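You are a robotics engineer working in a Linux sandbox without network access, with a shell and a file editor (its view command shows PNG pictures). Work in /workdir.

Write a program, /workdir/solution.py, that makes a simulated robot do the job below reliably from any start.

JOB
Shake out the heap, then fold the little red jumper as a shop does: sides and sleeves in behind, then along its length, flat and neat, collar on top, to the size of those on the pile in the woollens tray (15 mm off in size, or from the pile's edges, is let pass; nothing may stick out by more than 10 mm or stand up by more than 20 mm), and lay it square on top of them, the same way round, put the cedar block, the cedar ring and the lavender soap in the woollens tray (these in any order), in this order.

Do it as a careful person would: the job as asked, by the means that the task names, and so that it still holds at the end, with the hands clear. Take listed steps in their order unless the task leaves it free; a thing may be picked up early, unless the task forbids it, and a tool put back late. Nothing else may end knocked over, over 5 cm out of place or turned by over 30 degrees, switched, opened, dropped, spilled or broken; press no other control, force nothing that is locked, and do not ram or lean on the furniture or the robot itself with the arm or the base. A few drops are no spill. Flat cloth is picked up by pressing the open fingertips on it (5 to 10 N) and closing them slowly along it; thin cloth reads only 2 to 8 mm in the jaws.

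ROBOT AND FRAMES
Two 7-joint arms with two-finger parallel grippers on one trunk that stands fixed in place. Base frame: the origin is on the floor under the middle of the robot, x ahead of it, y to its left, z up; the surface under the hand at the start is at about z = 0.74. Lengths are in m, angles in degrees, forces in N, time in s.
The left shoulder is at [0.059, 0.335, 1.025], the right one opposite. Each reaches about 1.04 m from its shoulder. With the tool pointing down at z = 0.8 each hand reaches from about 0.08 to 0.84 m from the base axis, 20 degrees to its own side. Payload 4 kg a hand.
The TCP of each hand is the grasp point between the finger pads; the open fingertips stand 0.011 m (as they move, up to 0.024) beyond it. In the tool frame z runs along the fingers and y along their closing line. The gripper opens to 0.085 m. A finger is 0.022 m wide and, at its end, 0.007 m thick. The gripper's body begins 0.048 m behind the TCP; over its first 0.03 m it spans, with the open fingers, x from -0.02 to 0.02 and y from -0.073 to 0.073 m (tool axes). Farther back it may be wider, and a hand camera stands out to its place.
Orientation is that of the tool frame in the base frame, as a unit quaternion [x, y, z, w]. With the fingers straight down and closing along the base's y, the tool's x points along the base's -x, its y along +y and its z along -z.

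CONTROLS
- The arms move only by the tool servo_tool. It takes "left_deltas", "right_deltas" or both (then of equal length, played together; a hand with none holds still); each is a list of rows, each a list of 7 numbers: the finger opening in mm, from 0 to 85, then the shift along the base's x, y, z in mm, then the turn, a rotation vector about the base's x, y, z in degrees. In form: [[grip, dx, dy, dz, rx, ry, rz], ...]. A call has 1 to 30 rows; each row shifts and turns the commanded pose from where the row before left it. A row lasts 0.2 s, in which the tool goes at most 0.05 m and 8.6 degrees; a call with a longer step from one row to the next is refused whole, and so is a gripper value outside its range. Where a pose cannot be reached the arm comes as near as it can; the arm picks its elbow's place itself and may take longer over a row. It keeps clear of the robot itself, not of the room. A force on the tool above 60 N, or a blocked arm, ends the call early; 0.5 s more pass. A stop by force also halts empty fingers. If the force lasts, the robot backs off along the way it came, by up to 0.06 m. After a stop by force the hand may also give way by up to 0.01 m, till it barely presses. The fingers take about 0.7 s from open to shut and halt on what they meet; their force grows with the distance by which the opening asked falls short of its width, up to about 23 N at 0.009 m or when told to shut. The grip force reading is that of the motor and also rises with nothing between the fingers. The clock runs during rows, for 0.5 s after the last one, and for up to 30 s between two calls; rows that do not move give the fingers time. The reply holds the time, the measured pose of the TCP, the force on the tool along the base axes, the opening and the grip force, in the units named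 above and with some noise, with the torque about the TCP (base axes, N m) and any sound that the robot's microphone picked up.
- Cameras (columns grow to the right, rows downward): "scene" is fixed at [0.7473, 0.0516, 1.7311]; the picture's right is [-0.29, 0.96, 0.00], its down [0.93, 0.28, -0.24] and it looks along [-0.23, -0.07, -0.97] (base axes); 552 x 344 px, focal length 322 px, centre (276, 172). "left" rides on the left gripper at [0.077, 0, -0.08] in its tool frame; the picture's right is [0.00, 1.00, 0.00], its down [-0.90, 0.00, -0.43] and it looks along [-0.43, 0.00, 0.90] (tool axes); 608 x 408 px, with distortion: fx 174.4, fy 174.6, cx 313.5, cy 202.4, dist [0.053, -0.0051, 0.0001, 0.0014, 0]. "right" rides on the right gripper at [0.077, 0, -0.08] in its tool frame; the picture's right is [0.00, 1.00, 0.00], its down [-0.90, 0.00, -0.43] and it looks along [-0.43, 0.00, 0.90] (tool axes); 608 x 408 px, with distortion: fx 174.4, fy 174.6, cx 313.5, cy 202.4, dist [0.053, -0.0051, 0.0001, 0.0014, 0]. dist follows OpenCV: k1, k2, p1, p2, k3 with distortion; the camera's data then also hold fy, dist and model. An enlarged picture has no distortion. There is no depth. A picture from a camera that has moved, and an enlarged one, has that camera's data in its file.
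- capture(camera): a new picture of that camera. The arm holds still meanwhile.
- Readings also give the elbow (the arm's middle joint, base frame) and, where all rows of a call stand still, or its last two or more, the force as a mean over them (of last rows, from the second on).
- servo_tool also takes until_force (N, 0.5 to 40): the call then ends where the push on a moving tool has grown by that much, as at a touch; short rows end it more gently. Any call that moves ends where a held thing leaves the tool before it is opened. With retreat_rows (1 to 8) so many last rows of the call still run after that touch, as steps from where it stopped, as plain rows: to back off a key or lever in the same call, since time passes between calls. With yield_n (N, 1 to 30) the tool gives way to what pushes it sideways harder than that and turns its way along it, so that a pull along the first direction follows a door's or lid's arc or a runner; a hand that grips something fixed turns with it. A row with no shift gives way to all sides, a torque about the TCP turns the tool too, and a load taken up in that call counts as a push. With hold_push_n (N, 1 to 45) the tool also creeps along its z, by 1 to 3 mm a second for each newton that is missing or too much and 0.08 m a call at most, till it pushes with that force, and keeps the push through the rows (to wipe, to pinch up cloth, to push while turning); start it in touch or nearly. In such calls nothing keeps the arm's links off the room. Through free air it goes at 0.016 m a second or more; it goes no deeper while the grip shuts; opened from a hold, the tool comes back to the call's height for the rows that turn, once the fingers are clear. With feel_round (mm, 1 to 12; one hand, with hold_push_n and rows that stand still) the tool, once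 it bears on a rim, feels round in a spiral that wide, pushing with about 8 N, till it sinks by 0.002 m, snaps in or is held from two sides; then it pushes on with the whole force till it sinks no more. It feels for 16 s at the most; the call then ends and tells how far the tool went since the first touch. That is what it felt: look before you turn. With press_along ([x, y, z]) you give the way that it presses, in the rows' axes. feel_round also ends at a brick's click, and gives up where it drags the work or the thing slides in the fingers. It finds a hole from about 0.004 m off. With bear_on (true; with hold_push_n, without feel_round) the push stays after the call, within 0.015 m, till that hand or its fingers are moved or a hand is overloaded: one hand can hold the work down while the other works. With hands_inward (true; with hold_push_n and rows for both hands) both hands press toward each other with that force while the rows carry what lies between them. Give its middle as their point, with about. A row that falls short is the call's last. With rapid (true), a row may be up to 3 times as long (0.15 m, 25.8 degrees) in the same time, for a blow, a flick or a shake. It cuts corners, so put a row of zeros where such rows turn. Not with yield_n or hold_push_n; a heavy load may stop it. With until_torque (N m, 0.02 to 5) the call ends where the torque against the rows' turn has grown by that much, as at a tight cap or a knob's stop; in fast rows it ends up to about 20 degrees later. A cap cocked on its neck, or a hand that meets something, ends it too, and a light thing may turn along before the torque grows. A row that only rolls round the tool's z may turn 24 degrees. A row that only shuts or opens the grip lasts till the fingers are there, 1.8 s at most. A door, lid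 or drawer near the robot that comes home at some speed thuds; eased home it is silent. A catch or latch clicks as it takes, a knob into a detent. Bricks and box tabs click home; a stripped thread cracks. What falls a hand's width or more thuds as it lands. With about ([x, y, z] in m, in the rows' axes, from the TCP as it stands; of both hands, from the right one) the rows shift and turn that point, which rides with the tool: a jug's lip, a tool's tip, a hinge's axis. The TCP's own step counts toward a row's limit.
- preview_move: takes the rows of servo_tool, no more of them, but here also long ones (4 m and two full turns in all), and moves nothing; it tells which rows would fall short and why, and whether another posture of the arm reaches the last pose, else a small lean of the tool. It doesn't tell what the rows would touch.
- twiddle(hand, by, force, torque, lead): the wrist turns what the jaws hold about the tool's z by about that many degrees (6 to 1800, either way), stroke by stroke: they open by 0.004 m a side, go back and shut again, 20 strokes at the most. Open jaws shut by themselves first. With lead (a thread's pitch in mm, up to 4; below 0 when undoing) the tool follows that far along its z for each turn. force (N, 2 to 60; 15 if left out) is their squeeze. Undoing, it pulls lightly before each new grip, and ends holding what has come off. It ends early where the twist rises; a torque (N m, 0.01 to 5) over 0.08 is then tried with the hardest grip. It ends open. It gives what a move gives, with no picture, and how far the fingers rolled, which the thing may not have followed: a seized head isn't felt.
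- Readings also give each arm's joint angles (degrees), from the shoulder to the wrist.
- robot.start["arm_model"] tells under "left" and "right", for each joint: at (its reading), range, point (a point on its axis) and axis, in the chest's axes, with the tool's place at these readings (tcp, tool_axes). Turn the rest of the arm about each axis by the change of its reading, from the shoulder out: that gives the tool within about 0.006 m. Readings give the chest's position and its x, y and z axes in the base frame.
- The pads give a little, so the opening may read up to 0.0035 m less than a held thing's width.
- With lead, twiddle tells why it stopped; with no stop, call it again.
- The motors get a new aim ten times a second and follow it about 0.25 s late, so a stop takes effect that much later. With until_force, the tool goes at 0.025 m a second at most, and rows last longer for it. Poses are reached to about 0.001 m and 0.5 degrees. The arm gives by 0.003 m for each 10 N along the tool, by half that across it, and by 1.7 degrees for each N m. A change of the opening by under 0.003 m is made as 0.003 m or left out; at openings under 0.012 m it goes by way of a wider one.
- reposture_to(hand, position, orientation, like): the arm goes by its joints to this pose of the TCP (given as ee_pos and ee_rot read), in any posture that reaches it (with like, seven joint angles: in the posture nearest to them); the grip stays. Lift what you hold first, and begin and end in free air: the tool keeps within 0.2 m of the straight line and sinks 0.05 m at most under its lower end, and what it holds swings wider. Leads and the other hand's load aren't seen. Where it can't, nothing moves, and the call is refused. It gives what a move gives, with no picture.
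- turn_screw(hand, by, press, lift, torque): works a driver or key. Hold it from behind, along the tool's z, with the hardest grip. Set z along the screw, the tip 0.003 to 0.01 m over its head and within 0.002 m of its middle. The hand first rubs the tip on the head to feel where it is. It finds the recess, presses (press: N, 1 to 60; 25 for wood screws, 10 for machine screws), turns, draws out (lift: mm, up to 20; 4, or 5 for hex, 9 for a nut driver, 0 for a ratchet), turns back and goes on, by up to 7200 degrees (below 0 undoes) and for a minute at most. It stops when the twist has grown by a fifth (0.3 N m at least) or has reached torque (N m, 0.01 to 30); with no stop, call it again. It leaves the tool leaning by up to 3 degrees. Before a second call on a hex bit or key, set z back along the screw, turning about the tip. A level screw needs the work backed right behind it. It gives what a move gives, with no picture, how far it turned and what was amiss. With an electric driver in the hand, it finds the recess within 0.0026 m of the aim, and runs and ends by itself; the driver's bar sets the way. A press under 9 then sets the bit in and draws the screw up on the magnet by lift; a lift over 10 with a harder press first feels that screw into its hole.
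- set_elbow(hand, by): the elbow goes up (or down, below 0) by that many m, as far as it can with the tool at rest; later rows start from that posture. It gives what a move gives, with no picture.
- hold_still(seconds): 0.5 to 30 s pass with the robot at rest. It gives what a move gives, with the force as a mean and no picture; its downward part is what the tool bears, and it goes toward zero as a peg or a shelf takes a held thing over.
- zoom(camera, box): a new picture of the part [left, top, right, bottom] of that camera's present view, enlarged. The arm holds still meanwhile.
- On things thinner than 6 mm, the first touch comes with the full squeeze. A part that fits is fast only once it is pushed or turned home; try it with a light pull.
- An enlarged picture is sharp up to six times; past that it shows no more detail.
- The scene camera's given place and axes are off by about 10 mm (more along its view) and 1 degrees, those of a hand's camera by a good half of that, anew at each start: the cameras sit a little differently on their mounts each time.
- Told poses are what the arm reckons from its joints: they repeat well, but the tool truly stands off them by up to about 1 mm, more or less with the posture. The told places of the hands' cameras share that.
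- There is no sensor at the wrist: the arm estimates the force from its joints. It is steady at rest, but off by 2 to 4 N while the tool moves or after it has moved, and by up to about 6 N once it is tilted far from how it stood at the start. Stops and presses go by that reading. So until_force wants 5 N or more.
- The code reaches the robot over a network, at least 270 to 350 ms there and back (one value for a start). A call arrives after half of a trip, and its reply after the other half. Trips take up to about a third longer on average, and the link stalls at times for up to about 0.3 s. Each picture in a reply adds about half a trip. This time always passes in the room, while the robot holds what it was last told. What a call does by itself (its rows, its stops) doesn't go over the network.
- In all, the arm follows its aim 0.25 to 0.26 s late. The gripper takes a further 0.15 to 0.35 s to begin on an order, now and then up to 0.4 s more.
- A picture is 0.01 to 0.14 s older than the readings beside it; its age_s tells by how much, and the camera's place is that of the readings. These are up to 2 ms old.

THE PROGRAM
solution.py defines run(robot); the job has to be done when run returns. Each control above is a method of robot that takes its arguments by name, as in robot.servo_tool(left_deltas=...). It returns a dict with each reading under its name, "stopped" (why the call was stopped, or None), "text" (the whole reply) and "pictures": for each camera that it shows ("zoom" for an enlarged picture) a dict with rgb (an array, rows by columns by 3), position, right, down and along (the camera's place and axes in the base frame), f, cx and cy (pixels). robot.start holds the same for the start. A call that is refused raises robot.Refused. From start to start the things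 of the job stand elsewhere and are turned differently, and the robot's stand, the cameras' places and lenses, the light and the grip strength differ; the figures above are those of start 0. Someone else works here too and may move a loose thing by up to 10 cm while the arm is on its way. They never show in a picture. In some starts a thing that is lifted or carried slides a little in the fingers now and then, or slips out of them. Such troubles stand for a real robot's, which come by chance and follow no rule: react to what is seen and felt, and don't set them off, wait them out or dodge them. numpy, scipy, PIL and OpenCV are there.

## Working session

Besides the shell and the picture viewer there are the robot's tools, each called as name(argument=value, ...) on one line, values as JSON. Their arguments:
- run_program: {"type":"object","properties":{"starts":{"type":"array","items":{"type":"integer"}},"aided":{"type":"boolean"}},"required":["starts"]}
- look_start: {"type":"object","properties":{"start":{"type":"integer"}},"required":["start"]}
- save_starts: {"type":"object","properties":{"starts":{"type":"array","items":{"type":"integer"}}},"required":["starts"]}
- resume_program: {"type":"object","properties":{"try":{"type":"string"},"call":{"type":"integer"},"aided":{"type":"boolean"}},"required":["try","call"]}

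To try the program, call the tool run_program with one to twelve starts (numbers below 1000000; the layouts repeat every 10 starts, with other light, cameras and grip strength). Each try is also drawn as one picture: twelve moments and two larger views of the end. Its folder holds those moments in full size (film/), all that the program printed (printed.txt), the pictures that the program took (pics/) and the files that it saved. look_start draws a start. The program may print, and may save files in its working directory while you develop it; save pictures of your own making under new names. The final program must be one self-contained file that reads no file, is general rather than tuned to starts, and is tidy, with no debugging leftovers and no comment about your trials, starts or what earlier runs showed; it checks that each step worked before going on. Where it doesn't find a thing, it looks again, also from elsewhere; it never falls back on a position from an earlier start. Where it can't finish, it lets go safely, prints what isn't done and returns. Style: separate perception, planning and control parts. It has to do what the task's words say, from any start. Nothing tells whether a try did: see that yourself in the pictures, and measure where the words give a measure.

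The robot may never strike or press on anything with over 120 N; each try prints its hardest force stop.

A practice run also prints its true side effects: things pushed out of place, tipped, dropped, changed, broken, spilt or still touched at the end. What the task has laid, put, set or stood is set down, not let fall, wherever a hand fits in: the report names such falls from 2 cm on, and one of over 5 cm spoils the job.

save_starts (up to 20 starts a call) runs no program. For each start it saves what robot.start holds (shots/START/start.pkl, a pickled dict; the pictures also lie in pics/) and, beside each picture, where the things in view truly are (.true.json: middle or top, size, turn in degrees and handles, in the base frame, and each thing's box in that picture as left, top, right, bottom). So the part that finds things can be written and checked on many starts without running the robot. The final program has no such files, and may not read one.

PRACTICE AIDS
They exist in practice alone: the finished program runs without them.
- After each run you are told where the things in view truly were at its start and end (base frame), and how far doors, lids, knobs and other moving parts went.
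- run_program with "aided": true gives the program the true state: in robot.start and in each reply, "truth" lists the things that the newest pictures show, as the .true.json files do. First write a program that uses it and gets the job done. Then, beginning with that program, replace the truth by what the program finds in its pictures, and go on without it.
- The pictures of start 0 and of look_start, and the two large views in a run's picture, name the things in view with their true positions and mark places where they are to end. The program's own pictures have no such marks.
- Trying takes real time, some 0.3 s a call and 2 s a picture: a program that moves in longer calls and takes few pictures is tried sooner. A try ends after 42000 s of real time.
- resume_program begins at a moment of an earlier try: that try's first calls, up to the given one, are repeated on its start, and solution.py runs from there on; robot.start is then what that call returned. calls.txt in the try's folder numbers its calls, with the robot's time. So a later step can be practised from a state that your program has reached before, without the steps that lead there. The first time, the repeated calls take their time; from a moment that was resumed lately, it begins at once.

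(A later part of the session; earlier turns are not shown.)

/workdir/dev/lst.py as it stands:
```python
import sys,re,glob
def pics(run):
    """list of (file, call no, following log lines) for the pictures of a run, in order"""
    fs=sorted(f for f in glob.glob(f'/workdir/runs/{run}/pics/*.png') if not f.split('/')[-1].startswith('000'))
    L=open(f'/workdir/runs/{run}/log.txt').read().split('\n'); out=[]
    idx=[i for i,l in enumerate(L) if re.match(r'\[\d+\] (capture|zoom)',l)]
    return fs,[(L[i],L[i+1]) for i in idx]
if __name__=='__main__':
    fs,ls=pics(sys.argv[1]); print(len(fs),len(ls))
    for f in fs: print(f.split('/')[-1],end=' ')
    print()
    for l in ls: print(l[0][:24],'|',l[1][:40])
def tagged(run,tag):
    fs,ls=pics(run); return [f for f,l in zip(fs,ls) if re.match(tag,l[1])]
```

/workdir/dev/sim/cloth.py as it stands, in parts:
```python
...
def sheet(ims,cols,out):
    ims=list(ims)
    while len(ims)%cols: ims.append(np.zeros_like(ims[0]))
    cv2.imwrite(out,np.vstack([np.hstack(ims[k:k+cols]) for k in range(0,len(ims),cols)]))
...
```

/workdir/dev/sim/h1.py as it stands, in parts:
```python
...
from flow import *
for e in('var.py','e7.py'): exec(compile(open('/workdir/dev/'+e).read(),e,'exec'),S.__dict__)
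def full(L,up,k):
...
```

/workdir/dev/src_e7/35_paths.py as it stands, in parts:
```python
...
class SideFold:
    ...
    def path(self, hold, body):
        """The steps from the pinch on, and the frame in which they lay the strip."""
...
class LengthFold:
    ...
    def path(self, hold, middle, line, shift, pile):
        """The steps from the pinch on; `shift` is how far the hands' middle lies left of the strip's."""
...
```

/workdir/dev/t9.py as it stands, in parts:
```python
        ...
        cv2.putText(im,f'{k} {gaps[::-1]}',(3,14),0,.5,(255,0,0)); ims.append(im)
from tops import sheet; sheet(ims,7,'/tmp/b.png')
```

run_program(starts=[0,1,2,3,4,5,6,7,8,9,10,11], aided=true)

```text
start 0: the program ran to its end; ended at 468 s after 195 calls; force stops 0; side effects: none; picture: runs/013_start0/film.png
truly, at the start (base frame, m): little red jumper middle [0.471, -0.312, 0.764], its own corners (two of the hem, then the upper outer ends) [[0.484, -0.216, 0.745], [0.559, -0.398, 0.743], [0.496, -0.355, 0.748], [0.416, -0.318, 0.743]], the middle of its top edge [0.537, -0.288, 0.741], 20% lying open; cedar block middle [0.666, 0.179, 0.75], turned -82.0 degrees; woollens tray top [0.415, 0.075, 0.745], turned -88.0 degrees; cedar ring middle [0.631, -0.098, 0.748], turned 74.0 degrees; lavender soap middle [0.717, -0.227, 0.75], turned -65.0 degrees; folded jumper middle [0.435, 0.045, 0.783], turned -87.0 degrees; folded jumper middle [0.439, 0.053, 0.758], turned -90.0 degrees; woollens tray middle [0.415, 0.075, 0.751], turned -88.0 degrees
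truly, at the end (base frame, m): little red jumper middle [0.422, 0.051, 0.812], its own corners (two of the hem, then the upper outer ends) [[0.376, 0.115, 0.813], [0.385, -0.029, 0.808], [0.505, 0.028, 0.804], [0.489, 0.071, 0.806]], the middle of its top edge [0.52, 0.064, 0.798], 20% lying open; cedar block middle [0.356, 0.167, 0.755], turned -179.0 degrees; cedar ring middle [0.427, 0.17, 0.753], turned 19.0 degrees; lavender soap middle [0.499, 0.169, 0.755], turned -178.0 degrees; folded jumper middle [0.435, 0.045, 0.783], turned -87.0 degrees; woollens tray middle [0.415, 0.075, 0.751], turned -88.0 degrees; folded jumper middle [0.439, 0.053, 0.758], turned -90.0 degrees

start 1: the program ran to its end; ended at 419 s after 167 calls; force stops 0; side effects: none; picture: runs/013_start1/film.png
truly, at the start (base frame, m): little red jumper middle [0.471, -0.312, 0.764], its own corners (two of the hem, then the upper outer ends) [[0.484, -0.216, 0.745], [0.559, -0.398, 0.743], [0.496, -0.355, 0.748], [0.416, -0.318, 0.743]], the middle of its top edge [0.537, -0.288, 0.741], 20% lying open; cedar block middle [0.66, 0.085, 0.75], turned -47.0 degrees; woollens tray top [0.418, 0.028, 0.745], turned -93.0 degrees; cedar ring middle [0.698, -0.065, 0.748], turned 66.0 degrees; lavender soap middle [0.693, 0.004, 0.75], turned -81.0 degrees; folded jumper middle [0.435, -0.004, 0.783], turned -92.0 degrees; folded jumper middle [0.444, 0.004, 0.758], turned -95.0 degrees; woollens tray middle [0.418, 0.028, 0.751], turned -93.0 degrees
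truly, at the end (base frame, m): little red jumper middle [0.439, -0.007, 0.813], its own corners (two of the hem, then the upper outer ends) [[0.54, 0.017, 0.792], [0.37, -0.068, 0.809], [0.501, -0.037, 0.811], [0.472, 0.026, 0.812]], the middle of its top edge [0.531, -0.01, 0.805], 20% lying open; cedar block middle [0.363, 0.128, 0.755], turned 177.0 degrees; cedar ring middle [0.436, 0.122, 0.753], turned 5.0 degrees; lavender soap middle [0.509, 0.117, 0.755], turned -93.0 degrees; folded jumper middle [0.435, -0.004, 0.783], turned -92.0 degrees; woollens tray middle [0.418, 0.028, 0.751], turned -93.0 degrees; folded jumper middle [0.444, 0.004, 0.758], turned -95.0 degrees
truly, parts that move: light switch rocker turns from -7 (shut) to 7 (open) degrees: 7 at the start, 7 to 7 on the way, 7 at the end

start 2: the program ran to its end; ended at 384 s after 156 calls; force stops 0; side effects: none; picture: runs/013_start2/film.png
truly, at the start (base frame, m): little red jumper middle [0.464, -0.33, 0.763], its own corners (two of the hem, then the upper outer ends) [[0.377, -0.369, 0.742], [0.375, -0.301, 0.743], [0.463, -0.256, 0.753], [0.527, -0.364, 0.745]], the middle of its top edge [0.486, -0.276, 0.742], 20% lying open; cedar block middle [0.716, 0.087, 0.75], turned -68.0 degrees; woollens tray top [0.417, 0.051, 0.745], turned -93.0 degrees; cedar ring middle [0.626, -0.067, 0.748], turned 59.0 degrees; lavender soap middle [0.699, -0.081, 0.75], turned -91.0 degrees; folded jumper middle [0.434, 0.019, 0.783], turned -92.0 degrees; folded jumper middle [0.443, 0.027, 0.758], turned -95.0 degrees; woollens tray middle [0.417, 0.051, 0.751], turned -93.0 degrees
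truly, at the end (base frame, m): little red jumper middle [0.418, 0.005, 0.812], its own corners (two of the hem, then the upper outer ends) [[0.371, 0.095, 0.801], [0.381, -0.039, 0.808], [0.486, -0.003, 0.804], [0.492, -0.001, 0.806]], the middle of its top edge [0.526, -0.015, 0.797], 20% lying open; cedar block middle [0.364, 0.149, 0.755], turned 177.0 degrees; woollens tray top [0.417, 0.051, 0.745], turned -93.0 degrees; cedar ring middle [0.435, 0.145, 0.753], turned 2.0 degrees; lavender soap middle [0.508, 0.141, 0.755], turned 178.0 degrees; folded jumper middle [0.434, 0.019, 0.783], turned -92.0 degrees; woollens tray middle [0.417, 0.051, 0.751], turned -93.0 degrees; folded jumper middle [0.443, 0.027, 0.758], turned -95.0 degrees

start 3: the program ran to its end; ended at 411 s after 168 calls; force stops 0; side effects: none; picture: runs/013_start3/film.png
truly, at the start (base frame, m): little red jumper middle [0.464, -0.33, 0.763], its own corners (two of the hem, then the upper outer ends) [[0.377, -0.369, 0.742], [0.375, -0.301, 0.743], [0.463, -0.256, 0.753], [0.527, -0.364, 0.745]], the middle of its top edge [0.486, -0.276, 0.742], 20% lying open; cedar block middle [0.713, 0.145, 0.75], turned -75.0 degrees; woollens tray top [0.429, 0.034, 0.745], turned -88.0 degrees; cedar ring middle [0.747, -0.148, 0.748], turned 127.0 degrees; lavender soap middle [0.632, -0.105, 0.75], turned -85.0 degrees; folded jumper middle [0.449, 0.005, 0.783], turned -87.0 degrees; folded jumper middle [0.453, 0.013, 0.758], turned -90.0 degrees; woollens tray middle [0.429, 0.034, 0.751], turned -88.0 degrees
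truly, at the end (base frame, m): little red jumper middle [0.431, 0.0, 0.813], its own corners (two of the hem, then the upper outer ends) [[0.366, 0.082, 0.81], [0.396, -0.027, 0.816], [0.487, -0.016, 0.804], [0.512, 0.012, 0.807]], the middle of its top edge [0.538, -0.003, 0.802], 21% lying open; cedar block middle [0.367, 0.128, 0.755], turned -178.0 degrees; cedar ring middle [0.438, 0.129, 0.753], turned 19.0 degrees; lavender soap middle [0.51, 0.13, 0.755], turned -179.0 degrees; folded jumper middle [0.449, 0.005, 0.783], turned -87.0 degrees; woollens tray middle [0.429, 0.034, 0.751], turned -88.0 degrees; folded jumper middle [0.453, 0.013, 0.758], turned -90.0 degrees

start 4: the program ran to its end; ended at 335 s after 136 calls; force stops 0; side effects: none; picture: runs/013_start4/film.png
truly, at the start (base frame, m): little red jumper middle [0.464, -0.33, 0.763], its own corners (two of the hem, then the upper outer ends) [[0.377, -0.369, 0.742], [0.375, -0.301, 0.743], [0.463, -0.256, 0.753], [0.527, -0.364, 0.745]], the middle of its top edge [0.486, -0.276, 0.742], 20% lying open; cedar block middle [0.733, 0.167, 0.75], turned -85.0 degrees; woollens tray top [0.412, 0.092, 0.745], turned -91.0 degrees; cedar ring middle [0.624, 0.024, 0.748], turned 102.0 degrees; lavender soap middle [0.7, -0.191, 0.75], turned -79.0 degrees; folded jumper middle [0.43, 0.061, 0.783], turned -89.0 degrees; folded jumper middle [0.437, 0.069, 0.758], turned -92.0 degrees; woollens tray middle [0.412, 0.092, 0.751], turned -91.0 degrees
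truly, at the end (base frame, m): little red jumper middle [0.408, 0.059, 0.812], its own corners (two of the hem, then the upper outer ends) [[0.361, 0.13, 0.821], [0.375, 0.037, 0.813], [0.475, 0.045, 0.806], [0.481, 0.084, 0.805]], the middle of its top edge [0.516, 0.06, 0.804], 21% lying open; cedar block middle [0.733, 0.167, 0.75], turned -85.0 degrees; cedar ring middle [0.624, 0.024, 0.748], turned 102.0 degrees; lavender soap middle [0.617, 0.121, 0.75], turned -115.0 degrees; folded jumper middle [0.43, 0.061, 0.783], turned -89.0 degrees; folded jumper middle [0.437, 0.069, 0.758], turned -92.0 degrees; woollens tray middle [0.412, 0.092, 0.751], turned -91.0 degrees
EXC <run_path>.Setback: a move ended early: fell short

start 5: the program ran to its end; ended at 405 s after 168 calls; force stops 0; side effects: none; picture: runs/013_start5/film.png
truly, at the start (base frame, m): little red jumper middle [0.459, -0.318, 0.764], its own corners (two of the hem, then the upper outer ends) [[0.446, -0.414, 0.745], [0.371, -0.232, 0.743], [0.435, -0.275, 0.748], [0.514, -0.312, 0.743]], the middle of its top edge [0.393, -0.342, 0.741], 20% lying open; cedar block middle [0.636, 0.142, 0.75], turned -99.0 degrees; woollens tray top [0.413, 0.005, 0.745], turned -93.0 degrees; cedar ring middle [0.697, 0.074, 0.748], turned 53.0 degrees; lavender soap middle [0.679, -0.115, 0.75], turned -91.0 degrees; folded jumper middle [0.431, -0.026, 0.783], turned -91.0 degrees; folded jumper middle [0.438, -0.018, 0.758], turned -94.0 degrees; woollens tray middle [0.413, 0.005, 0.751], turned -93.0 degrees
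truly, at the end (base frame, m): little red jumper middle [0.423, -0.043, 0.817], its own corners (two of the hem, then the upper outer ends) [[0.368, 0.051, 0.804], [0.378, -0.062, 0.809], [0.488, -0.059, 0.803], [0.489, -0.047, 0.807]], the middle of its top edge [0.526, -0.067, 0.789], 20% lying open; cedar block middle [0.359, 0.106, 0.755], turned 177.0 degrees; woollens tray top [0.413, 0.005, 0.745], turned -93.0 degrees; cedar ring middle [0.431, 0.101, 0.753], turned -21.0 degrees; lavender soap middle [0.503, 0.098, 0.755], turned 177.0 degrees; folded jumper middle [0.431, -0.026, 0.783], turned -91.0 degrees; woollens tray middle [0.413, 0.005, 0.751], turned -93.0 degrees; folded jumper middle [0.438, -0.018, 0.758], turned -94.0 degrees

start 6: the program ran to its end; ended at 522 s after 207 calls; force stops 0; side effects: none; picture: runs/013_start6/film.png
truly, at the start (base frame, m): little red jumper middle [0.459, -0.318, 0.764], its own corners (two of the hem, then the upper outer ends) [[0.446, -0.414, 0.745], [0.371, -0.232, 0.743], [0.435, -0.275, 0.748], [0.514, -0.312, 0.743]], the middle of its top edge [0.393, -0.342, 0.741], 20% lying open; cedar block middle [0.639, 0.173, 0.75], turned -99.0 degrees; woollens tray top [0.429, 0.065, 0.745], turned -85.0 degrees; cedar ring middle [0.694, 0.071, 0.748], turned 86.0 degrees; lavender soap middle [0.692, -0.176, 0.75], turned -76.0 degrees; folded jumper middle [0.451, 0.037, 0.783], turned -84.0 degrees; folded jumper middle [0.453, 0.049, 0.758], turned -86.0 degrees; woollens tray middle [0.429, 0.065, 0.751], turned -85.0 degrees
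truly, at the end (base frame, m): little red jumper middle [0.43, 0.029, 0.811], its own corners (two of the hem, then the upper outer ends) [[0.418, 0.059, 0.805], [0.392, -0.046, 0.82], [0.515, 0.017, 0.809], [0.498, 0.055, 0.812]], the middle of its top edge [0.527, 0.051, 0.798], 20% lying open; cedar block middle [0.363, 0.153, 0.755], turned -175.0 degrees; cedar ring middle [0.435, 0.161, 0.753], turned 23.0 degrees; lavender soap middle [0.506, 0.167, 0.755], turned -174.0 degrees; folded jumper middle [0.451, 0.037, 0.783], turned -84.0 degrees; woollens tray middle [0.429, 0.065, 0.751], turned -85.0 degrees; folded jumper middle [0.453, 0.049, 0.758], turned -86.0 degrees

start 7: the program ran to its end; ended at 385 s after 169 calls; force stops 0; side effects: none; picture: runs/013_start7/film.png
truly, at the start (base frame, m): little red jumper middle [0.464, -0.33, 0.763], its own corners (two of the hem, then the upper outer ends) [[0.377, -0.369, 0.742], [0.375, -0.301, 0.743], [0.463, -0.256, 0.753], [0.527, -0.364, 0.745]], the middle of its top edge [0.486, -0.276, 0.742], 20% lying open; cedar block middle [0.706, -0.055, 0.75], turned -114.0 degrees; woollens tray top [0.442, 0.087, 0.745], turned -93.0 degrees; cedar ring middle [0.68, 0.065, 0.748], turned 74.0 degrees; lavender soap middle [0.741, -0.14, 0.75], turned -107.0 degrees; folded jumper middle [0.459, 0.056, 0.783], turned -92.0 degrees; folded jumper middle [0.468, 0.063, 0.758], turned -95.0 degrees; woollens tray middle [0.442, 0.087, 0.751], turned -93.0 degrees
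truly, at the end (base frame, m): little red jumper middle [0.437, 0.059, 0.813], its own corners (two of the hem, then the upper outer ends) [[0.388, 0.137, 0.815], [0.401, 0.031, 0.809], [0.501, 0.026, 0.808], [0.518, 0.073, 0.809]], the middle of its top edge [0.542, 0.053, 0.798], 21% lying open; cedar block middle [0.387, 0.182, 0.755], turned 177.0 degrees; cedar ring middle [0.461, 0.18, 0.753], turned 5.0 degrees; lavender soap middle [0.531, 0.176, 0.755], turned 177.0 degrees; folded jumper middle [0.459, 0.056, 0.783], turned -92.0 degrees; woollens tray middle [0.442, 0.087, 0.751], turned -93.0 degrees; folded jumper middle [0.468, 0.063, 0.758], turned -95.0 degrees

start 8: the program ran to its end; ended at 402 s after 172 calls; force stops 0; side effects: none; picture: runs/013_start8/film.png
truly, at the start (base frame, m): little red jumper middle [0.459, -0.317, 0.764], its own corners (two of the hem, then the upper outer ends) [[0.446, -0.414, 0.745], [0.371, -0.232, 0.743], [0.435, -0.275, 0.748], [0.514, -0.312, 0.743]], the middle of its top edge [0.393, -0.341, 0.741], 20% lying open; cedar block middle [0.69, 0.035, 0.75], turned -121.0 degrees; woollens tray top [0.418, 0.036, 0.745], turned -89.0 degrees; cedar ring middle [0.648, -0.092, 0.748], turned 117.0 degrees; lavender soap middle [0.737, -0.231, 0.75], turned -110.0 degrees; folded jumper middle [0.438, 0.006, 0.783], turned -87.0 degrees; folded jumper middle [0.443, 0.015, 0.758], turned -90.0 degrees; woollens tray middle [0.418, 0.036, 0.751], turned -89.0 degrees
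truly, at the end (base frame, m): little red jumper middle [0.422, -0.009, 0.812], its own corners (two of the hem, then the upper outer ends) [[0.375, 0.079, 0.805], [0.417, -0.072, 0.807], [0.48, -0.016, 0.801], [0.496, -0.004, 0.803]], the middle of its top edge [0.53, -0.023, 0.799], 20% lying open; cedar block middle [0.356, 0.13, 0.755], turned -178.0 degrees; woollens tray top [0.418, 0.036, 0.745], turned -89.0 degrees; cedar ring middle [0.428, 0.133, 0.753], turned 64.0 degrees; lavender soap middle [0.501, 0.134, 0.755], turned -179.0 degrees; folded jumper middle [0.438, 0.006, 0.783], turned -87.0 degrees; woollens tray middle [0.418, 0.036, 0.751], turned -89.0 degrees; folded jumper middle [0.443, 0.015, 0.758], turned -90.0 degrees

start 9: the program ran to its end; ended at 417 s after 167 calls; force stops 0; side effects: none; picture: runs/013_start9/film.png
truly, at the start (base frame, m): little red jumper middle [0.471, -0.312, 0.764], its own corners (two of the hem, then the upper outer ends) [[0.484, -0.216, 0.745], [0.559, -0.398, 0.743], [0.496, -0.355, 0.748], [0.416, -0.318, 0.743]], the middle of its top edge [0.537, -0.288, 0.741], 20% lying open; cedar block middle [0.661, 0.156, 0.75], turned -52.0 degrees; woollens tray top [0.422, 0.082, 0.745], turned -83.0 degrees; cedar ring middle [0.654, -0.016, 0.748], turned 75.0 degrees; lavender soap middle [0.697, -0.087, 0.75], turned -78.0 degrees; folded jumper middle [0.445, 0.054, 0.783], turned -82.0 degrees; folded jumper middle [0.447, 0.069, 0.758], turned -85.0 degrees; woollens tray middle [0.422, 0.082, 0.751], turned -83.0 degrees
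truly, at the end (base frame, m): little red jumper middle [0.435, 0.05, 0.813], its own corners (two of the hem, then the upper outer ends) [[0.407, 0.089, 0.804], [0.397, -0.024, 0.82], [0.512, 0.037, 0.804], [0.504, 0.083, 0.806]], the middle of its top edge [0.535, 0.066, 0.801], 20% lying open; cedar block middle [0.353, 0.17, 0.755], turned -175.0 degrees; cedar ring middle [0.425, 0.178, 0.753], turned 23.0 degrees; lavender soap middle [0.496, 0.184, 0.755], turned -174.0 degrees; folded jumper middle [0.445, 0.054, 0.783], turned -82.0 degrees; woollens tray middle [0.422, 0.082, 0.751], turned -83.0 degrees; folded jumper middle [0.447, 0.069, 0.758], turned -85.0 degrees

start 10: the program ran to its end; ended at 455 s after 186 calls; force stops 0; side effects: none; picture: runs/013_start10/film.png
truly, at the start (base frame, m): little red jumper middle [0.471, -0.312, 0.764], its own corners (two of the hem, then the upper outer ends) [[0.484, -0.216, 0.745], [0.559, -0.398, 0.743], [0.496, -0.355, 0.748], [0.416, -0.318, 0.743]], the middle of its top edge [0.537, -0.288, 0.741], 20% lying open; cedar block middle [0.666, 0.179, 0.75], turned -82.0 degrees; woollens tray top [0.415, 0.075, 0.745], turned -88.0 degrees; cedar ring middle [0.631, -0.098, 0.748], turned 74.0 degrees; lavender soap middle [0.717, -0.227, 0.75], turned -65.0 degrees; folded jumper middle [0.435, 0.045, 0.783], turned -87.0 degrees; folded jumper middle [0.439, 0.053, 0.758], turned -90.0 degrees; woollens tray middle [0.415, 0.075, 0.751], turned -88.0 degrees
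truly, at the end (base frame, m): little red jumper middle [0.417, 0.04, 0.811], its own corners (two of the hem, then the upper outer ends) [[0.4, 0.075, 0.805], [0.372, -0.026, 0.83], [0.494, 0.02, 0.803], [0.487, 0.058, 0.805]], the middle of its top edge [0.515, 0.048, 0.8], 20% lying open; cedar block middle [0.354, 0.168, 0.755], turned -178.0 degrees; cedar ring middle [0.426, 0.17, 0.753], turned 19.0 degrees; lavender soap middle [0.497, 0.172, 0.755], turned -178.0 degrees; folded jumper middle [0.435, 0.045, 0.783], turned -87.0 degrees; woollens tray middle [0.415, 0.075, 0.751], turned -88.0 degrees; folded jumper middle [0.439, 0.053, 0.758], turned -90.0 degrees

start 11: the program ran to its end; ended at 441 s after 177 calls; force stops 0; side effects: none; picture: runs/013_start11/film.png
truly, at the start (base frame, m): little red jumper middle [0.471, -0.312, 0.764], its own corners (two of the hem, then the upper outer ends) [[0.484, -0.216, 0.745], [0.559, -0.398, 0.743], [0.496, -0.355, 0.748], [0.416, -0.318, 0.743]], the middle of its top edge [0.537, -0.288, 0.741], 20% lying open; cedar block middle [0.66, 0.085, 0.75], turned -47.0 degrees; woollens tray top [0.418, 0.028, 0.745], turned -93.0 degrees; cedar ring middle [0.698, -0.065, 0.748], turned 66.0 degrees; lavender soap middle [0.693, 0.004, 0.75], turned -81.0 degrees; folded jumper middle [0.435, -0.004, 0.783], turned -92.0 degrees; folded jumper middle [0.444, 0.004, 0.758], turned -95.0 degrees; woollens tray middle [0.418, 0.028, 0.751], turned -93.0 degrees
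truly, at the end (base frame, m): little red jumper middle [0.408, 0.005, 0.812], its own corners (two of the hem, then the upper outer ends) [[0.364, 0.083, 0.819], [0.356, -0.07, 0.805], [0.485, -0.011, 0.802], [0.472, 0.002, 0.801]], the middle of its top edge [0.513, 0.007, 0.801], 20% lying open; cedar block middle [0.364, 0.124, 0.755], turned 177.0 degrees; cedar ring middle [0.437, 0.122, 0.753], turned 5.0 degrees; lavender soap middle [0.509, 0.118, 0.755], turned 175.0 degrees; folded jumper middle [0.438, 0.004, 0.783], turned -95.0 degrees; woollens tray middle [0.418, 0.028, 0.751], turned -93.0 degrees; folded jumper middle [0.444, 0.004, 0.758], turned -95.0 degrees
```

```bash
cd /workdir/runs; for k in $(seq 0 11); do echo == $k; grep -v "^\[" 013_start$k/log.txt | grep -v "^Box\|^things\|^strand\|^hem (\|text: stopped in row.*as was asked\|^variant" | sed 's/np.float64//g; s/Frame(origin=array//; s/\([0-9]\.[0-9][0-9][0-9]\)[0-9]*/\1/g' | cut -c1-260; done | head -170; ls 013_start0/pics | tail -60 | grep png | tr '\n' ' '
```

```text
== 0
     text: stopped in row 5 (right hand): the held thing left the tool; the commanded pose is now the measured one
     text: stopped in row 5 (left hand): the held thing left the tool; the commanded pose is now the measured one
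J {} K {} (0.003, 32)
body ([ 0.307, -0.318]), angle=(-10.098)) [0.005 0.357] -10.621 1.205 0.000 True
body ([ 0.685, -0.388]), angle=(-177.979)) [-0.003  0.349] -177.730 1.152 0.026 True
sleeve ([ 0.684, -0.389]), angle=(-178.664)) [0.002 0.349] -176.979 1.211 0.024 True
strip ([ 0.375, -0.539]), angle=(57.425)) ([140, 145, 148, 153, 170, 161], array([0.007, 0.348]), (0.73), array([-0.095,  0.082, -0.006,  0.363]))
final {'name': 'little red jumper', 'centre': [0.421, 0.051, 0.814], 'corners': [[0.358, 0.124, 0.818], [0.362, -0.022, 0.817], [0.508, -0.034, 0.801], [0.514, 0.124, 0.817]], 'top_z': 0.838, 'own_corners': [[0.377, 0.114, 0.817], [0.384, -0.028, 0.809], [0.50
final {'name': 'little red jumper', 'centre': [0.422, 0.051, 0.812], 'corners': [[0.355, 0.125, 0.81], [0.361, -0.022, 0.815], [0.51, -0.033, 0.8], [0.515, 0.124, 0.815]], 'top_z': 0.835, 'own_corners': [[0.376, 0.115, 0.813], [0.385, -0.029, 0.808], [0.505, 0
left over []
real 5660
== 1
     text: stopped in row 5 (right hand): the held thing left the tool; the commanded pose is now the measured one
J {'shoulder': (0.089, 0.32), 'hem': (0.064, 0.02), 'side_turn': (0.192, 0.13), 'sleeve_turn': 0.37} K {'opening': 58} (0.003, 32)
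body ([ 0.25 , -0.265]), angle=(-10.364)) [0.013 0.352] -5.684 1.080 0.000 True
body ([ 0.679, -0.393]), angle=(-180.692)) [-0.001  0.355] -181.550 0.846 0.032 True
sleeve ([ 0.677, -0.393]), angle=(-180.965)) [0.001 0.353] -181.506 0.873 0.035 True
strip ([ 0.382, -0.54 ]), angle=(57.509)) ([142, 146, 154, 155, 155, 164], array([0.002, 0.344]), (0.51), array([-0.085,  0.081, -0.006,  0.356]))
final {'name': 'little red jumper', 'centre': [0.439, -0.007, 0.813], 'corners': [[0.362, -0.074, 0.813], [0.51, -0.089, 0.818], [0.535, 0.062, 0.8], [0.369, 0.069, 0.809]], 'top_z': 0.843, 'own_corners': [[0.54, 0.017, 0.792], [0.37, -0.068, 0.809], [0.501, -
extent [-0.09   0.09  -0.077  0.106]
final {'name': 'little red jumper', 'centre': [0.439, -0.007, 0.813], 'corners': [[0.362, -0.074, 0.813], [0.51, -0.089, 0.818], [0.535, 0.062, 0.8], [0.369, 0.069, 0.809]], 'top_z': 0.843, 'own_corners': [[0.54, 0.017, 0.792], [0.37, -0.068, 0.809], [0.501, -
left over []
real 5195
== 2
     text: stopped in row 5 (right hand): the held thing left the tool; the commanded pose is now the measured one
     text: stopped in row 5 (right hand): the held thing left the tool; the commanded pose is now the measured one
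J {'shoulder': (0.082, 0.322), 'hem': (0.07, 0.02), 'side_turn': (0.176, 0.14), 'sleeve_turn': 0.35} K {'inset': 0.028} (0.009, 42)
body ([ 0.299, -0.316]), angle=(-9.384)) [0.005 0.35 ] -6.601 0.859 0.034 True
strip ([ 0.301, -0.252]), angle=(-19.881)) ([140, 141, 141, 176, 144, 149], array([0.001, 0.351]), (1.02), array([-0.074,  0.111, -0.002,  0.363]))
final {'name': 'little red jumper', 'centre': [0.418, 0.004, 0.815], 'corners': [[0.354, -0.065, 0.828], [0.502, -0.086, 0.796], [0.521, 0.063, 0.812], [0.373, 0.103, 0.807]], 'top_z': 0.845, 'own_corners': [[0.372, 0.096, 0.804], [0.381, -0.039, 0.809], [0.48
final {'name': 'little red jumper', 'centre': [0.418, 0.005, 0.812], 'corners': [[0.349, -0.065, 0.819], [0.505, -0.084, 0.796], [0.521, 0.065, 0.811], [0.372, 0.103, 0.804]], 'top_z': 0.839, 'own_corners': [[0.371, 0.095, 0.801], [0.381, -0.039, 0.808], [0.48
left over []
real 4733
== 3
     text: stopped in row 5 (left hand): the held thing left the tool; the commanded pose is now the measured one
J {} K {'opening': 80, 'lean': 16} (0.009, 42)
body ([ 0.296, -0.316]), angle=(-9.683)) [0.004 0.35 ] -7.327 1.013 0.033 True
     text: stopped in row 5 (right hand): the held thing left the tool; the commanded pose is now the measured one
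sleeve ([ 0.295, -0.316]), angle=(-9.401)) [0.005 0.349] -6.245 1.067 0.041 True
strip ([ 0.303, -0.255]), angle=(-20.147)) ([141, 144, 146, 167, 156, 161], array([-0.002,  0.344]), (0.85), array([-0.08 ,  0.1  , -0.001,  0.356]))
final {'name': 'little red jumper', 'centre': [0.431, 0.0, 0.813], 'corners': [[0.363, 0.081, 0.81], [0.378, -0.086, 0.811], [0.526, -0.078, 0.808], [0.519, 0.084, 0.809]], 'top_z': 0.84, 'own_corners': [[0.366, 0.082, 0.81], [0.396, -0.027, 0.816], [0.487, -0
extent [-0.092  0.092 -0.089  0.098]
final {'name': 'little red jumper', 'centre': [0.431, 0.0, 0.813], 'corners': [[0.363, 0.081, 0.81], [0.378, -0.086, 0.811], [0.526, -0.078, 0.808], [0.519, 0.084, 0.809]], 'top_z': 0.84, 'own_corners': [[0.366, 0.082, 0.81], [0.396, -0.027, 0.816], [0.487, -0
left over []
real 4964
== 4
J {'shoulder': (0.089, 0.32), 'hem': (0.064, 0.02), 'side_turn': (0.192, 0.13), 'sleeve_turn': 0.37} K {} (0.003, 32)
body ([ 0.301, -0.327]), angle=(-8.381)) [-0.001  0.36 ] -8.448 0.697 0.032 True
sleeve ([ 0.301, -0.327]), angle=(-8.429)) [0.001 0.359] -7.595 0.727 0.035 True
strip ([ 0.309, -0.257]), angle=(-19.544)) ([140, 148, 155, 160, 162, 168], array([0.002, 0.354]), (0.95), array([-0.082,  0.088, -0.002,  0.365]))
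final {'name': 'little red jumper', 'centre': [0.409, 0.059, 0.814], 'corners': [[0.354, 0.13, 0.825], [0.354, -0.026, 0.814], [0.502, -0.025, 0.81], [0.496, 0.146, 0.803]], 'top_z': 0.844, 'own_corners': [[0.363, 0.129, 0.823], [0.375, 0.036, 0.816], [0.474, 
final {'name': 'little red jumper', 'centre': [0.408, 0.059, 0.812], 'corners': [[0.352, 0.131, 0.822], [0.352, -0.026, 0.809], [0.502, -0.024, 0.81], [0.495, 0.147, 0.802]], 'top_z': 0.84, 'own_corners': [[0.361, 0.13, 0.821], [0.375, 0.037, 0.813], [0.475, 0
     text: left hand out of reach, approached as far as the arm can: row 4 (row 4: joint 1 at its end (1 is at the shoulder); short by 0.027 m and 6.0 degrees)
     SHORT {'left': (array([0.62 , 0.022, 1.106]), 5.7)}
Traceback (most recent call last):
  File "solution.py", line 1397, in run
    try: _run(p)
         ~~~~^^^
  File "solution.py", line 1359, in run
    print('left over',job.put_things())
                      ~~~~~~~~~~~~~~^^
  File "solution.py", line 1277, in put_things
    things = self.see_things("left", np.array([[0.66, 0.0], [0.6, -0.15], [0.68, 0.15]][attempt % 3]))
  File "solution.py", line 1217, in see_things
    arms.go(Step(single(hand, around - 0.04 * heading(outward(hand, around)), height - TABLE, rot, 85), BRISK))
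    ~~~~~~~^^^^^^^^^^^^^^^^^^^^^^^^^^^^^^^^^^^^^^^^^^^^^^^^^^^^^^^^^^^^^^^^^^^^^^^^^^^^^^^^^^^^^^^^^^^^^^^^^^^^
  File "solution.py", line 964, in go
    raise Setback(f"a move ended early: {ended}")
<run_path>.Setback: a move ended early: fell short

real 4716
== 5
J {'shoulder': (0.082, 0.322), 'hem': (0.07, 0.02), 'side_turn': (0.176, 0.14), 'sleeve_turn': 0.35} K {'opening': 58} (0.003, 32)
body ([ 0.304, -0.328]), angle=(-6.319)) [-0.011  0.351] -6.350 0.803 0.033 True
sleeve ([ 0.304, -0.328]), angle=(-6.327)) [-0.011  0.351] -6.860 0.792 0.029 True
strip ([ 0.303, -0.244]), angle=(-20.909)) ([142, 143, 146, 176, 151, 150], array([0.002, 0.352]), (1.16), array([-0.077,  0.105, -0.001,  0.366]))
final {'name': 'little red jumper', 'centre': [0.423, -0.044, 0.817], 'corners': [[0.356, -0.115, 0.823], [0.513, -0.134, 0.798], [0.534, 0.006, 0.808], [0.368, 0.055, 0.811]], 'top_z': 0.844, 'own_corners': [[0.368, 0.051, 0.804], [0.378, -0.062, 0.809], [0.4
extent [-0.103  0.087 -0.077  0.105]
final {'name': 'little red jumper', 'centre': [0.423, -0.043, 0.817], 'corners': [[0.356, -0.115, 0.823], [0.512, -0.132, 0.8], [0.534, 0.007, 0.808], [0.367, 0.055, 0.811]], 'top_z': 0.844, 'own_corners': [[0.368, 0.051, 0.804], [0.378, -0.062, 0.809], [0.488
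left over []
real 4720
== 6
     text: stopped in row 5 (left hand): the held thing left the tool; the commanded pose is now the measured one
hem None
J {} K {'inset': 0.028} (0.009, 42)
body ([ 0.3  , -0.315]), angle=(-8.696)) [0.01  0.347] -5.836 0.997 0.003 True
body ([ 0.68 , -0.395]), angle=(-183.116)) [-0.008  0.329] -184.922 1.318 0.036 True
sleeve ([ 0.681, -0.396]), angle=(-184.134)) [-0.003  0.33 ] -184.453 1.342 0.034 True
strip ([ 0.365, -0.549]), angle=(56.097)) ([133, 139, 148, 163, 165, 165], array([0.004, 0.341]), (0.92), array([-0.087,  0.084, -0.005,  0.353]))
final {'name': 'little red jumper', 'centre': [0.43, 0.029, 0.813], 'corners': [[0.366, 0.107, 0.817], [0.38, -0.055, 0.816], [0.529, -0.032, 0.805], [0.516, 0.124, 0.803]], 'top_z': 0.836, 'own_corners': [[0.418, 0.058, 0.805], [0.393, -0.046, 0.826], [0.514,
final {'name': 'little red jumper', 'centre': [0.43, 0.029, 0.811], 'corners': [[0.365, 0.107, 0.815], [0.377, -0.055, 0.812], [0.529, -0.033, 0.806], [0.515, 0.125, 0.798]], 'top_z': 0.833, 'own_corners': [[0.418, 0.059, 0.805], [0.392, -0.046, 0.82], [0.515,
left over []
real 6352
== 7
     text: stopped in row 5 (left hand): the held thing left the tool; the commanded pose is now the measured one
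J {'shoulder': (0.089, 0.32), 'hem': (0.064, 0.02), 'side_turn': (0.192, 0.13), 'sleeve_turn': 0.37} K {'opening': 80, 'lean': 16} (0.009, 42)
body ([ 0.3  , -0.325]), angle=(-8.102)) [-0.003  0.349] -5.309 0.696 0.029 True
strip ([ 0.299, -0.248]), angle=(-20.774)) ([134, 141, 148, 158, 161, 170], array([0.005, 0.352]), (0.98), array([-0.083,  0.091, -0.001,  0.364]))
final {'name': 'little red jumper', 'centre': [0.437, 0.059, 0.813], 'corners': [[0.374, -0.021, 0.802], [0.527, -0.03, 0.81], [0.536, 0.136, 0.806], [0.375, 0.129, 0.82]], 'top_z': 0.841, 'own_corners': [[0.388, 0.137, 0.815], [0.401, 0.031, 0.809], [0.501, 0
extent [-0.088  0.094 -0.093  0.094]
final {'name': 'little red jumper', 'centre': [0.437, 0.059, 0.813], 'corners': [[0.374, -0.021, 0.802], [0.527, -0.03, 0.811], [0.536, 0.136, 0.805], [0.375, 0.129, 0.82]], 'top_z': 0.841, 'own_corners': [[0.388, 0.137, 0.815], [0.401, 0.031, 0.809], [0.501, 
left over []
real 4534
== 8
J {'shoulder': (0.082, 0.322), 'hem': (0.07, 0.02), 'side_turn': (0.176, 0.14), 'sleeve_turn': 0.35} K {} (0.003, 32)
body ([ 0.306, -0.326]), angle=(-8.769)) [0.003 0.351] -6.260 0.947 0.031 True
sleeve ([ 0.306, -0.327]), angle=(-7.978)) [0.002 0.351] -4.979 0.723 0.036 True
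strip ([ 0.308, -0.245]), angle=(-20.846)) ([145, 147, 150, 174, 153, 154], array([-0.001,  0.349]), (0.9), array([-0.078,  0.105, -0.001,  0.362]))
final {'name': 'little red jumper', 'centre': [0.422, -0.009, 0.814], 'corners': [[0.365, -0.084, 0.829], [0.514, -0.096, 0.809], [0.525, 0.059, 0.81], [0.383, 0.092, 0.807]], 'top_z': 0.847, 'own_corners': [[0.379, 0.08, 0.806], [0.416, -0.072, 0.807], [0.48,
final {'name': 'little red jumper', 'centre': [0.422, -0.009, 0.812], 'corners': [[0.357, -0.085, 0.819], [0.514, -0.096, 0.808], [0.525, 0.058, 0.81], [0.378, 0.092, 0.805]], 'top_z': 0.84, 'own_corners': [[0.375, 0.079, 0.805], [0.416, -0.072, 0.807], [0.48,
left over []
real 4749
== 9
J {} K {'opening': 58} (0.003, 32)
body ([ 0.308, -0.321]), angle=(-5.845)) [-0.001  0.353] -4.471 0.922 0.002 True
body ([ 0.679, -0.393]), angle=(-181.966)) [-0.001  0.346] -181.691 0.727 0.024 True
     text: stopped in row 5 (left hand): the held thing left the tool; the commanded pose is now the measured one
sleeve ([ 0.679, -0.393]), angle=(-181.880)) [0.    0.346] -180.890 0.799 0.024 True
strip ([ 0.372, -0.544]), angle=(56.534)) ([136, 143, 147, 157, 159, 168], array([0.004, 0.351]), (0.93), array([-0.088,  0.083, -0.003,  0.363]))
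final {'name': 'little red jumper', 'centre': [0.435, 0.05, 0.813], 'corners': [[0.366, 0.117, 0.817], [0.376, -0.02, 0.806], [0.533, -0.028, 0.807], [0.519, 0.147, 0.81]], 'top_z': 0.841, 'own_corners': [[0.407, 0.089, 0.804], [0.397, -0.024, 0.82], [0.512, 0
extent [-0.09   0.091 -0.081  0.106]
final {'name': 'little red jumper', 'centre': [0.435, 0.05, 0.813], 'corners': [[0.366, 0.117, 0.817], [0.376, -0.02, 0.806], [0.532, -0.027, 0.807], [0.519, 0.147, 0.811]], 'top_z': 0.841, 'own_corners': [[0.407, 0.089, 0.804], [0.397, -0.024, 0.82], [0.512, 
left over []
real 5104
== 10
     text: stopped in row 5 (left hand): the held thing left the tool; the commanded pose is now the measured one
J {'shoulder': (0.089, 0.32), 'hem': (0.064, 0.02), 'side_turn': (0.192, 0.13), 'sleeve_turn': 0.37} K {'inset': 0.028} (0.009, 42)
body ([ 0.295, -0.323]), angle=(-5.229)) [-0.01   0.349] -7.984 1.244 0.000 True
body ([ 0.707, -0.392]), angle=(-181.574)) [0.005 0.352] -179.429 1.238 0.026 True
sleeve ([ 0.709, -0.393]), angle=(-182.056)) [0.008 0.354] -179.218 1.330 0.024 True
strip ([ 0.379, -0.536]), angle=(56.377)) ([144, 148, 155, 163, 160, 165], array([-0.   ,  0.349]), (1.16), array([-0.084,  0.082, -0.002,  0.362]))
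final {'name': 'little red jumper', 'centre': [0.417, 0.039, 0.811], 'corners': [[0.348, 0.119, 0.816], [0.356, -0.032, 0.817], [0.508, -0.035, 0.824], [0.509, 0.127, 0.807]], 'top_z': 0.841, 'own_corners': [[0.401, 0.075, 0.805], [0.371, -0.026, 0.831], [0.49
final {'name': 'little red jumper', 'centre': [0.417, 0.04, 0.811], 'corners': [[0.348, 0.12, 0.813], [0.356, -0.031, 0.815], [0.508, -0.034, 0.825], [0.509, 0.127, 0.806]], 'top_z': 0.84, 'own_corners': [[0.4, 0.075, 0.805], [0.372, -0.026, 0.83], [0.494, 0.0
left over []
real 5575
== 11
     text: stopped in row 9 (left hand): the held thing left the tool; the commanded pose is now the measured one
J {'shoulder': (0.082, 0.322), 'hem': (0.07, 0.02), 'side_turn': (0.176, 0.14), 'sleeve_turn': 0.35} K {'opening': 80, 'lean': 16} (0.009, 42)
body ([ 0.294, -0.326]), angle=(-4.876)) [-0.008  0.353] -6.459 0.985 0.002 True
body ([ 0.705, -0.395]), angle=(-184.623)) [0.008 0.356] -181.257 1.084 0.029 True
sleeve ([ 0.705, -0.396]), angle=(-185.576)) [0.012 0.356] -181.195 1.138 0.030 True
strip ([ 0.386, -0.536]), angle=(58.028)) ([154, 151, 154, 172, 158, 154], array([0.007, 0.346]), (1.11), array([-0.097,  0.079, -0.006,  0.36 ]))
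final {'name': 'little red jumper', 'centre': [0.408, 0.005, 0.812], 'corners': [[0.35, -0.079, 0.817], [0.494, -0.081, 0.798], [0.529, 0.065, 0.798], [0.36, 0.092, 0.812]], 'top_z': 0.843, 'own_corners': [[0.364, 0.083, 0.819], [0.356, -0.07, 0.805], [0.485, 
extent [-0.089  0.091 -0.095  0.093]
final {'name': 'little red jumper', 'centre': [0.408, 0.005, 0.812], 'corners': [[0.35, -0.079, 0.817], [0.494, -0.081, 0.798], [0.529, 0.065, 0.798], [0.36, 0.092, 0.812]], 'top_z': 0.843, 'own_corners': [[0.364, 0.083, 0.819], [0.356, -0.07, 0.805], [0.485, 
left over []
real 5219
106_zoom.png 118_right.png 119_zoom.png 130_right.png 131_zoom.png 141_right.png 142_zoom.png 145_zoom.png 147_zoom.png 150_zoom.png 152_zoom.png 158_right.png 159_zoom.png 162_zoom.png 165_zoom.png 167_zoom.png 172_left.png 173_zoom.png 175_left.png 176_zoom.png 189_left.png 190_zoom.png 192_left.png 193_zoom.png 196_left.png 198_left.png 209_left.png 211_left.png 223_left.png 225_left.png 
```

```bash
cd /workdir/dev; cat > /tmp/v1.py <<'E'
import sys; sys.path.insert(0,'/workdir/dev')
from lst import *; from tops import *
run=sys.argv[1]; ims=[]
for k in range(12):
    fs,ls=pics(f'{run}_start{k}')
    idx=[i for i,l in enumerate(ls) if l[1].startswith('final')]
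    for i in idx[:2]:
        im=cv2.imread(fs[i]); g=np.percentile(im,97); im=np.clip(im*(235/g),0,255).astype(np.uint8); h,w=im.shape[:2]; s=330/max(h,w); im=cv2.resize(im,None,fx=s,fy=s,interpolation=cv2.INTER_AREA)
        o=np.zeros((330,330,3),np.uint8); o[:im.shape[0],:im.shape[1]]=im[:330,:330]; cv2.putText(o,str(k),(4,16),0,.6,(255,0,0),2); ims.append(o)
    ims+=[np.zeros((330,330,3),np.uint8)]*(2-len(idx[:2]))
sheet(ims,6,'/tmp/b.png')
E
python /tmp/v1.py 013
```

```text
(no output)
```

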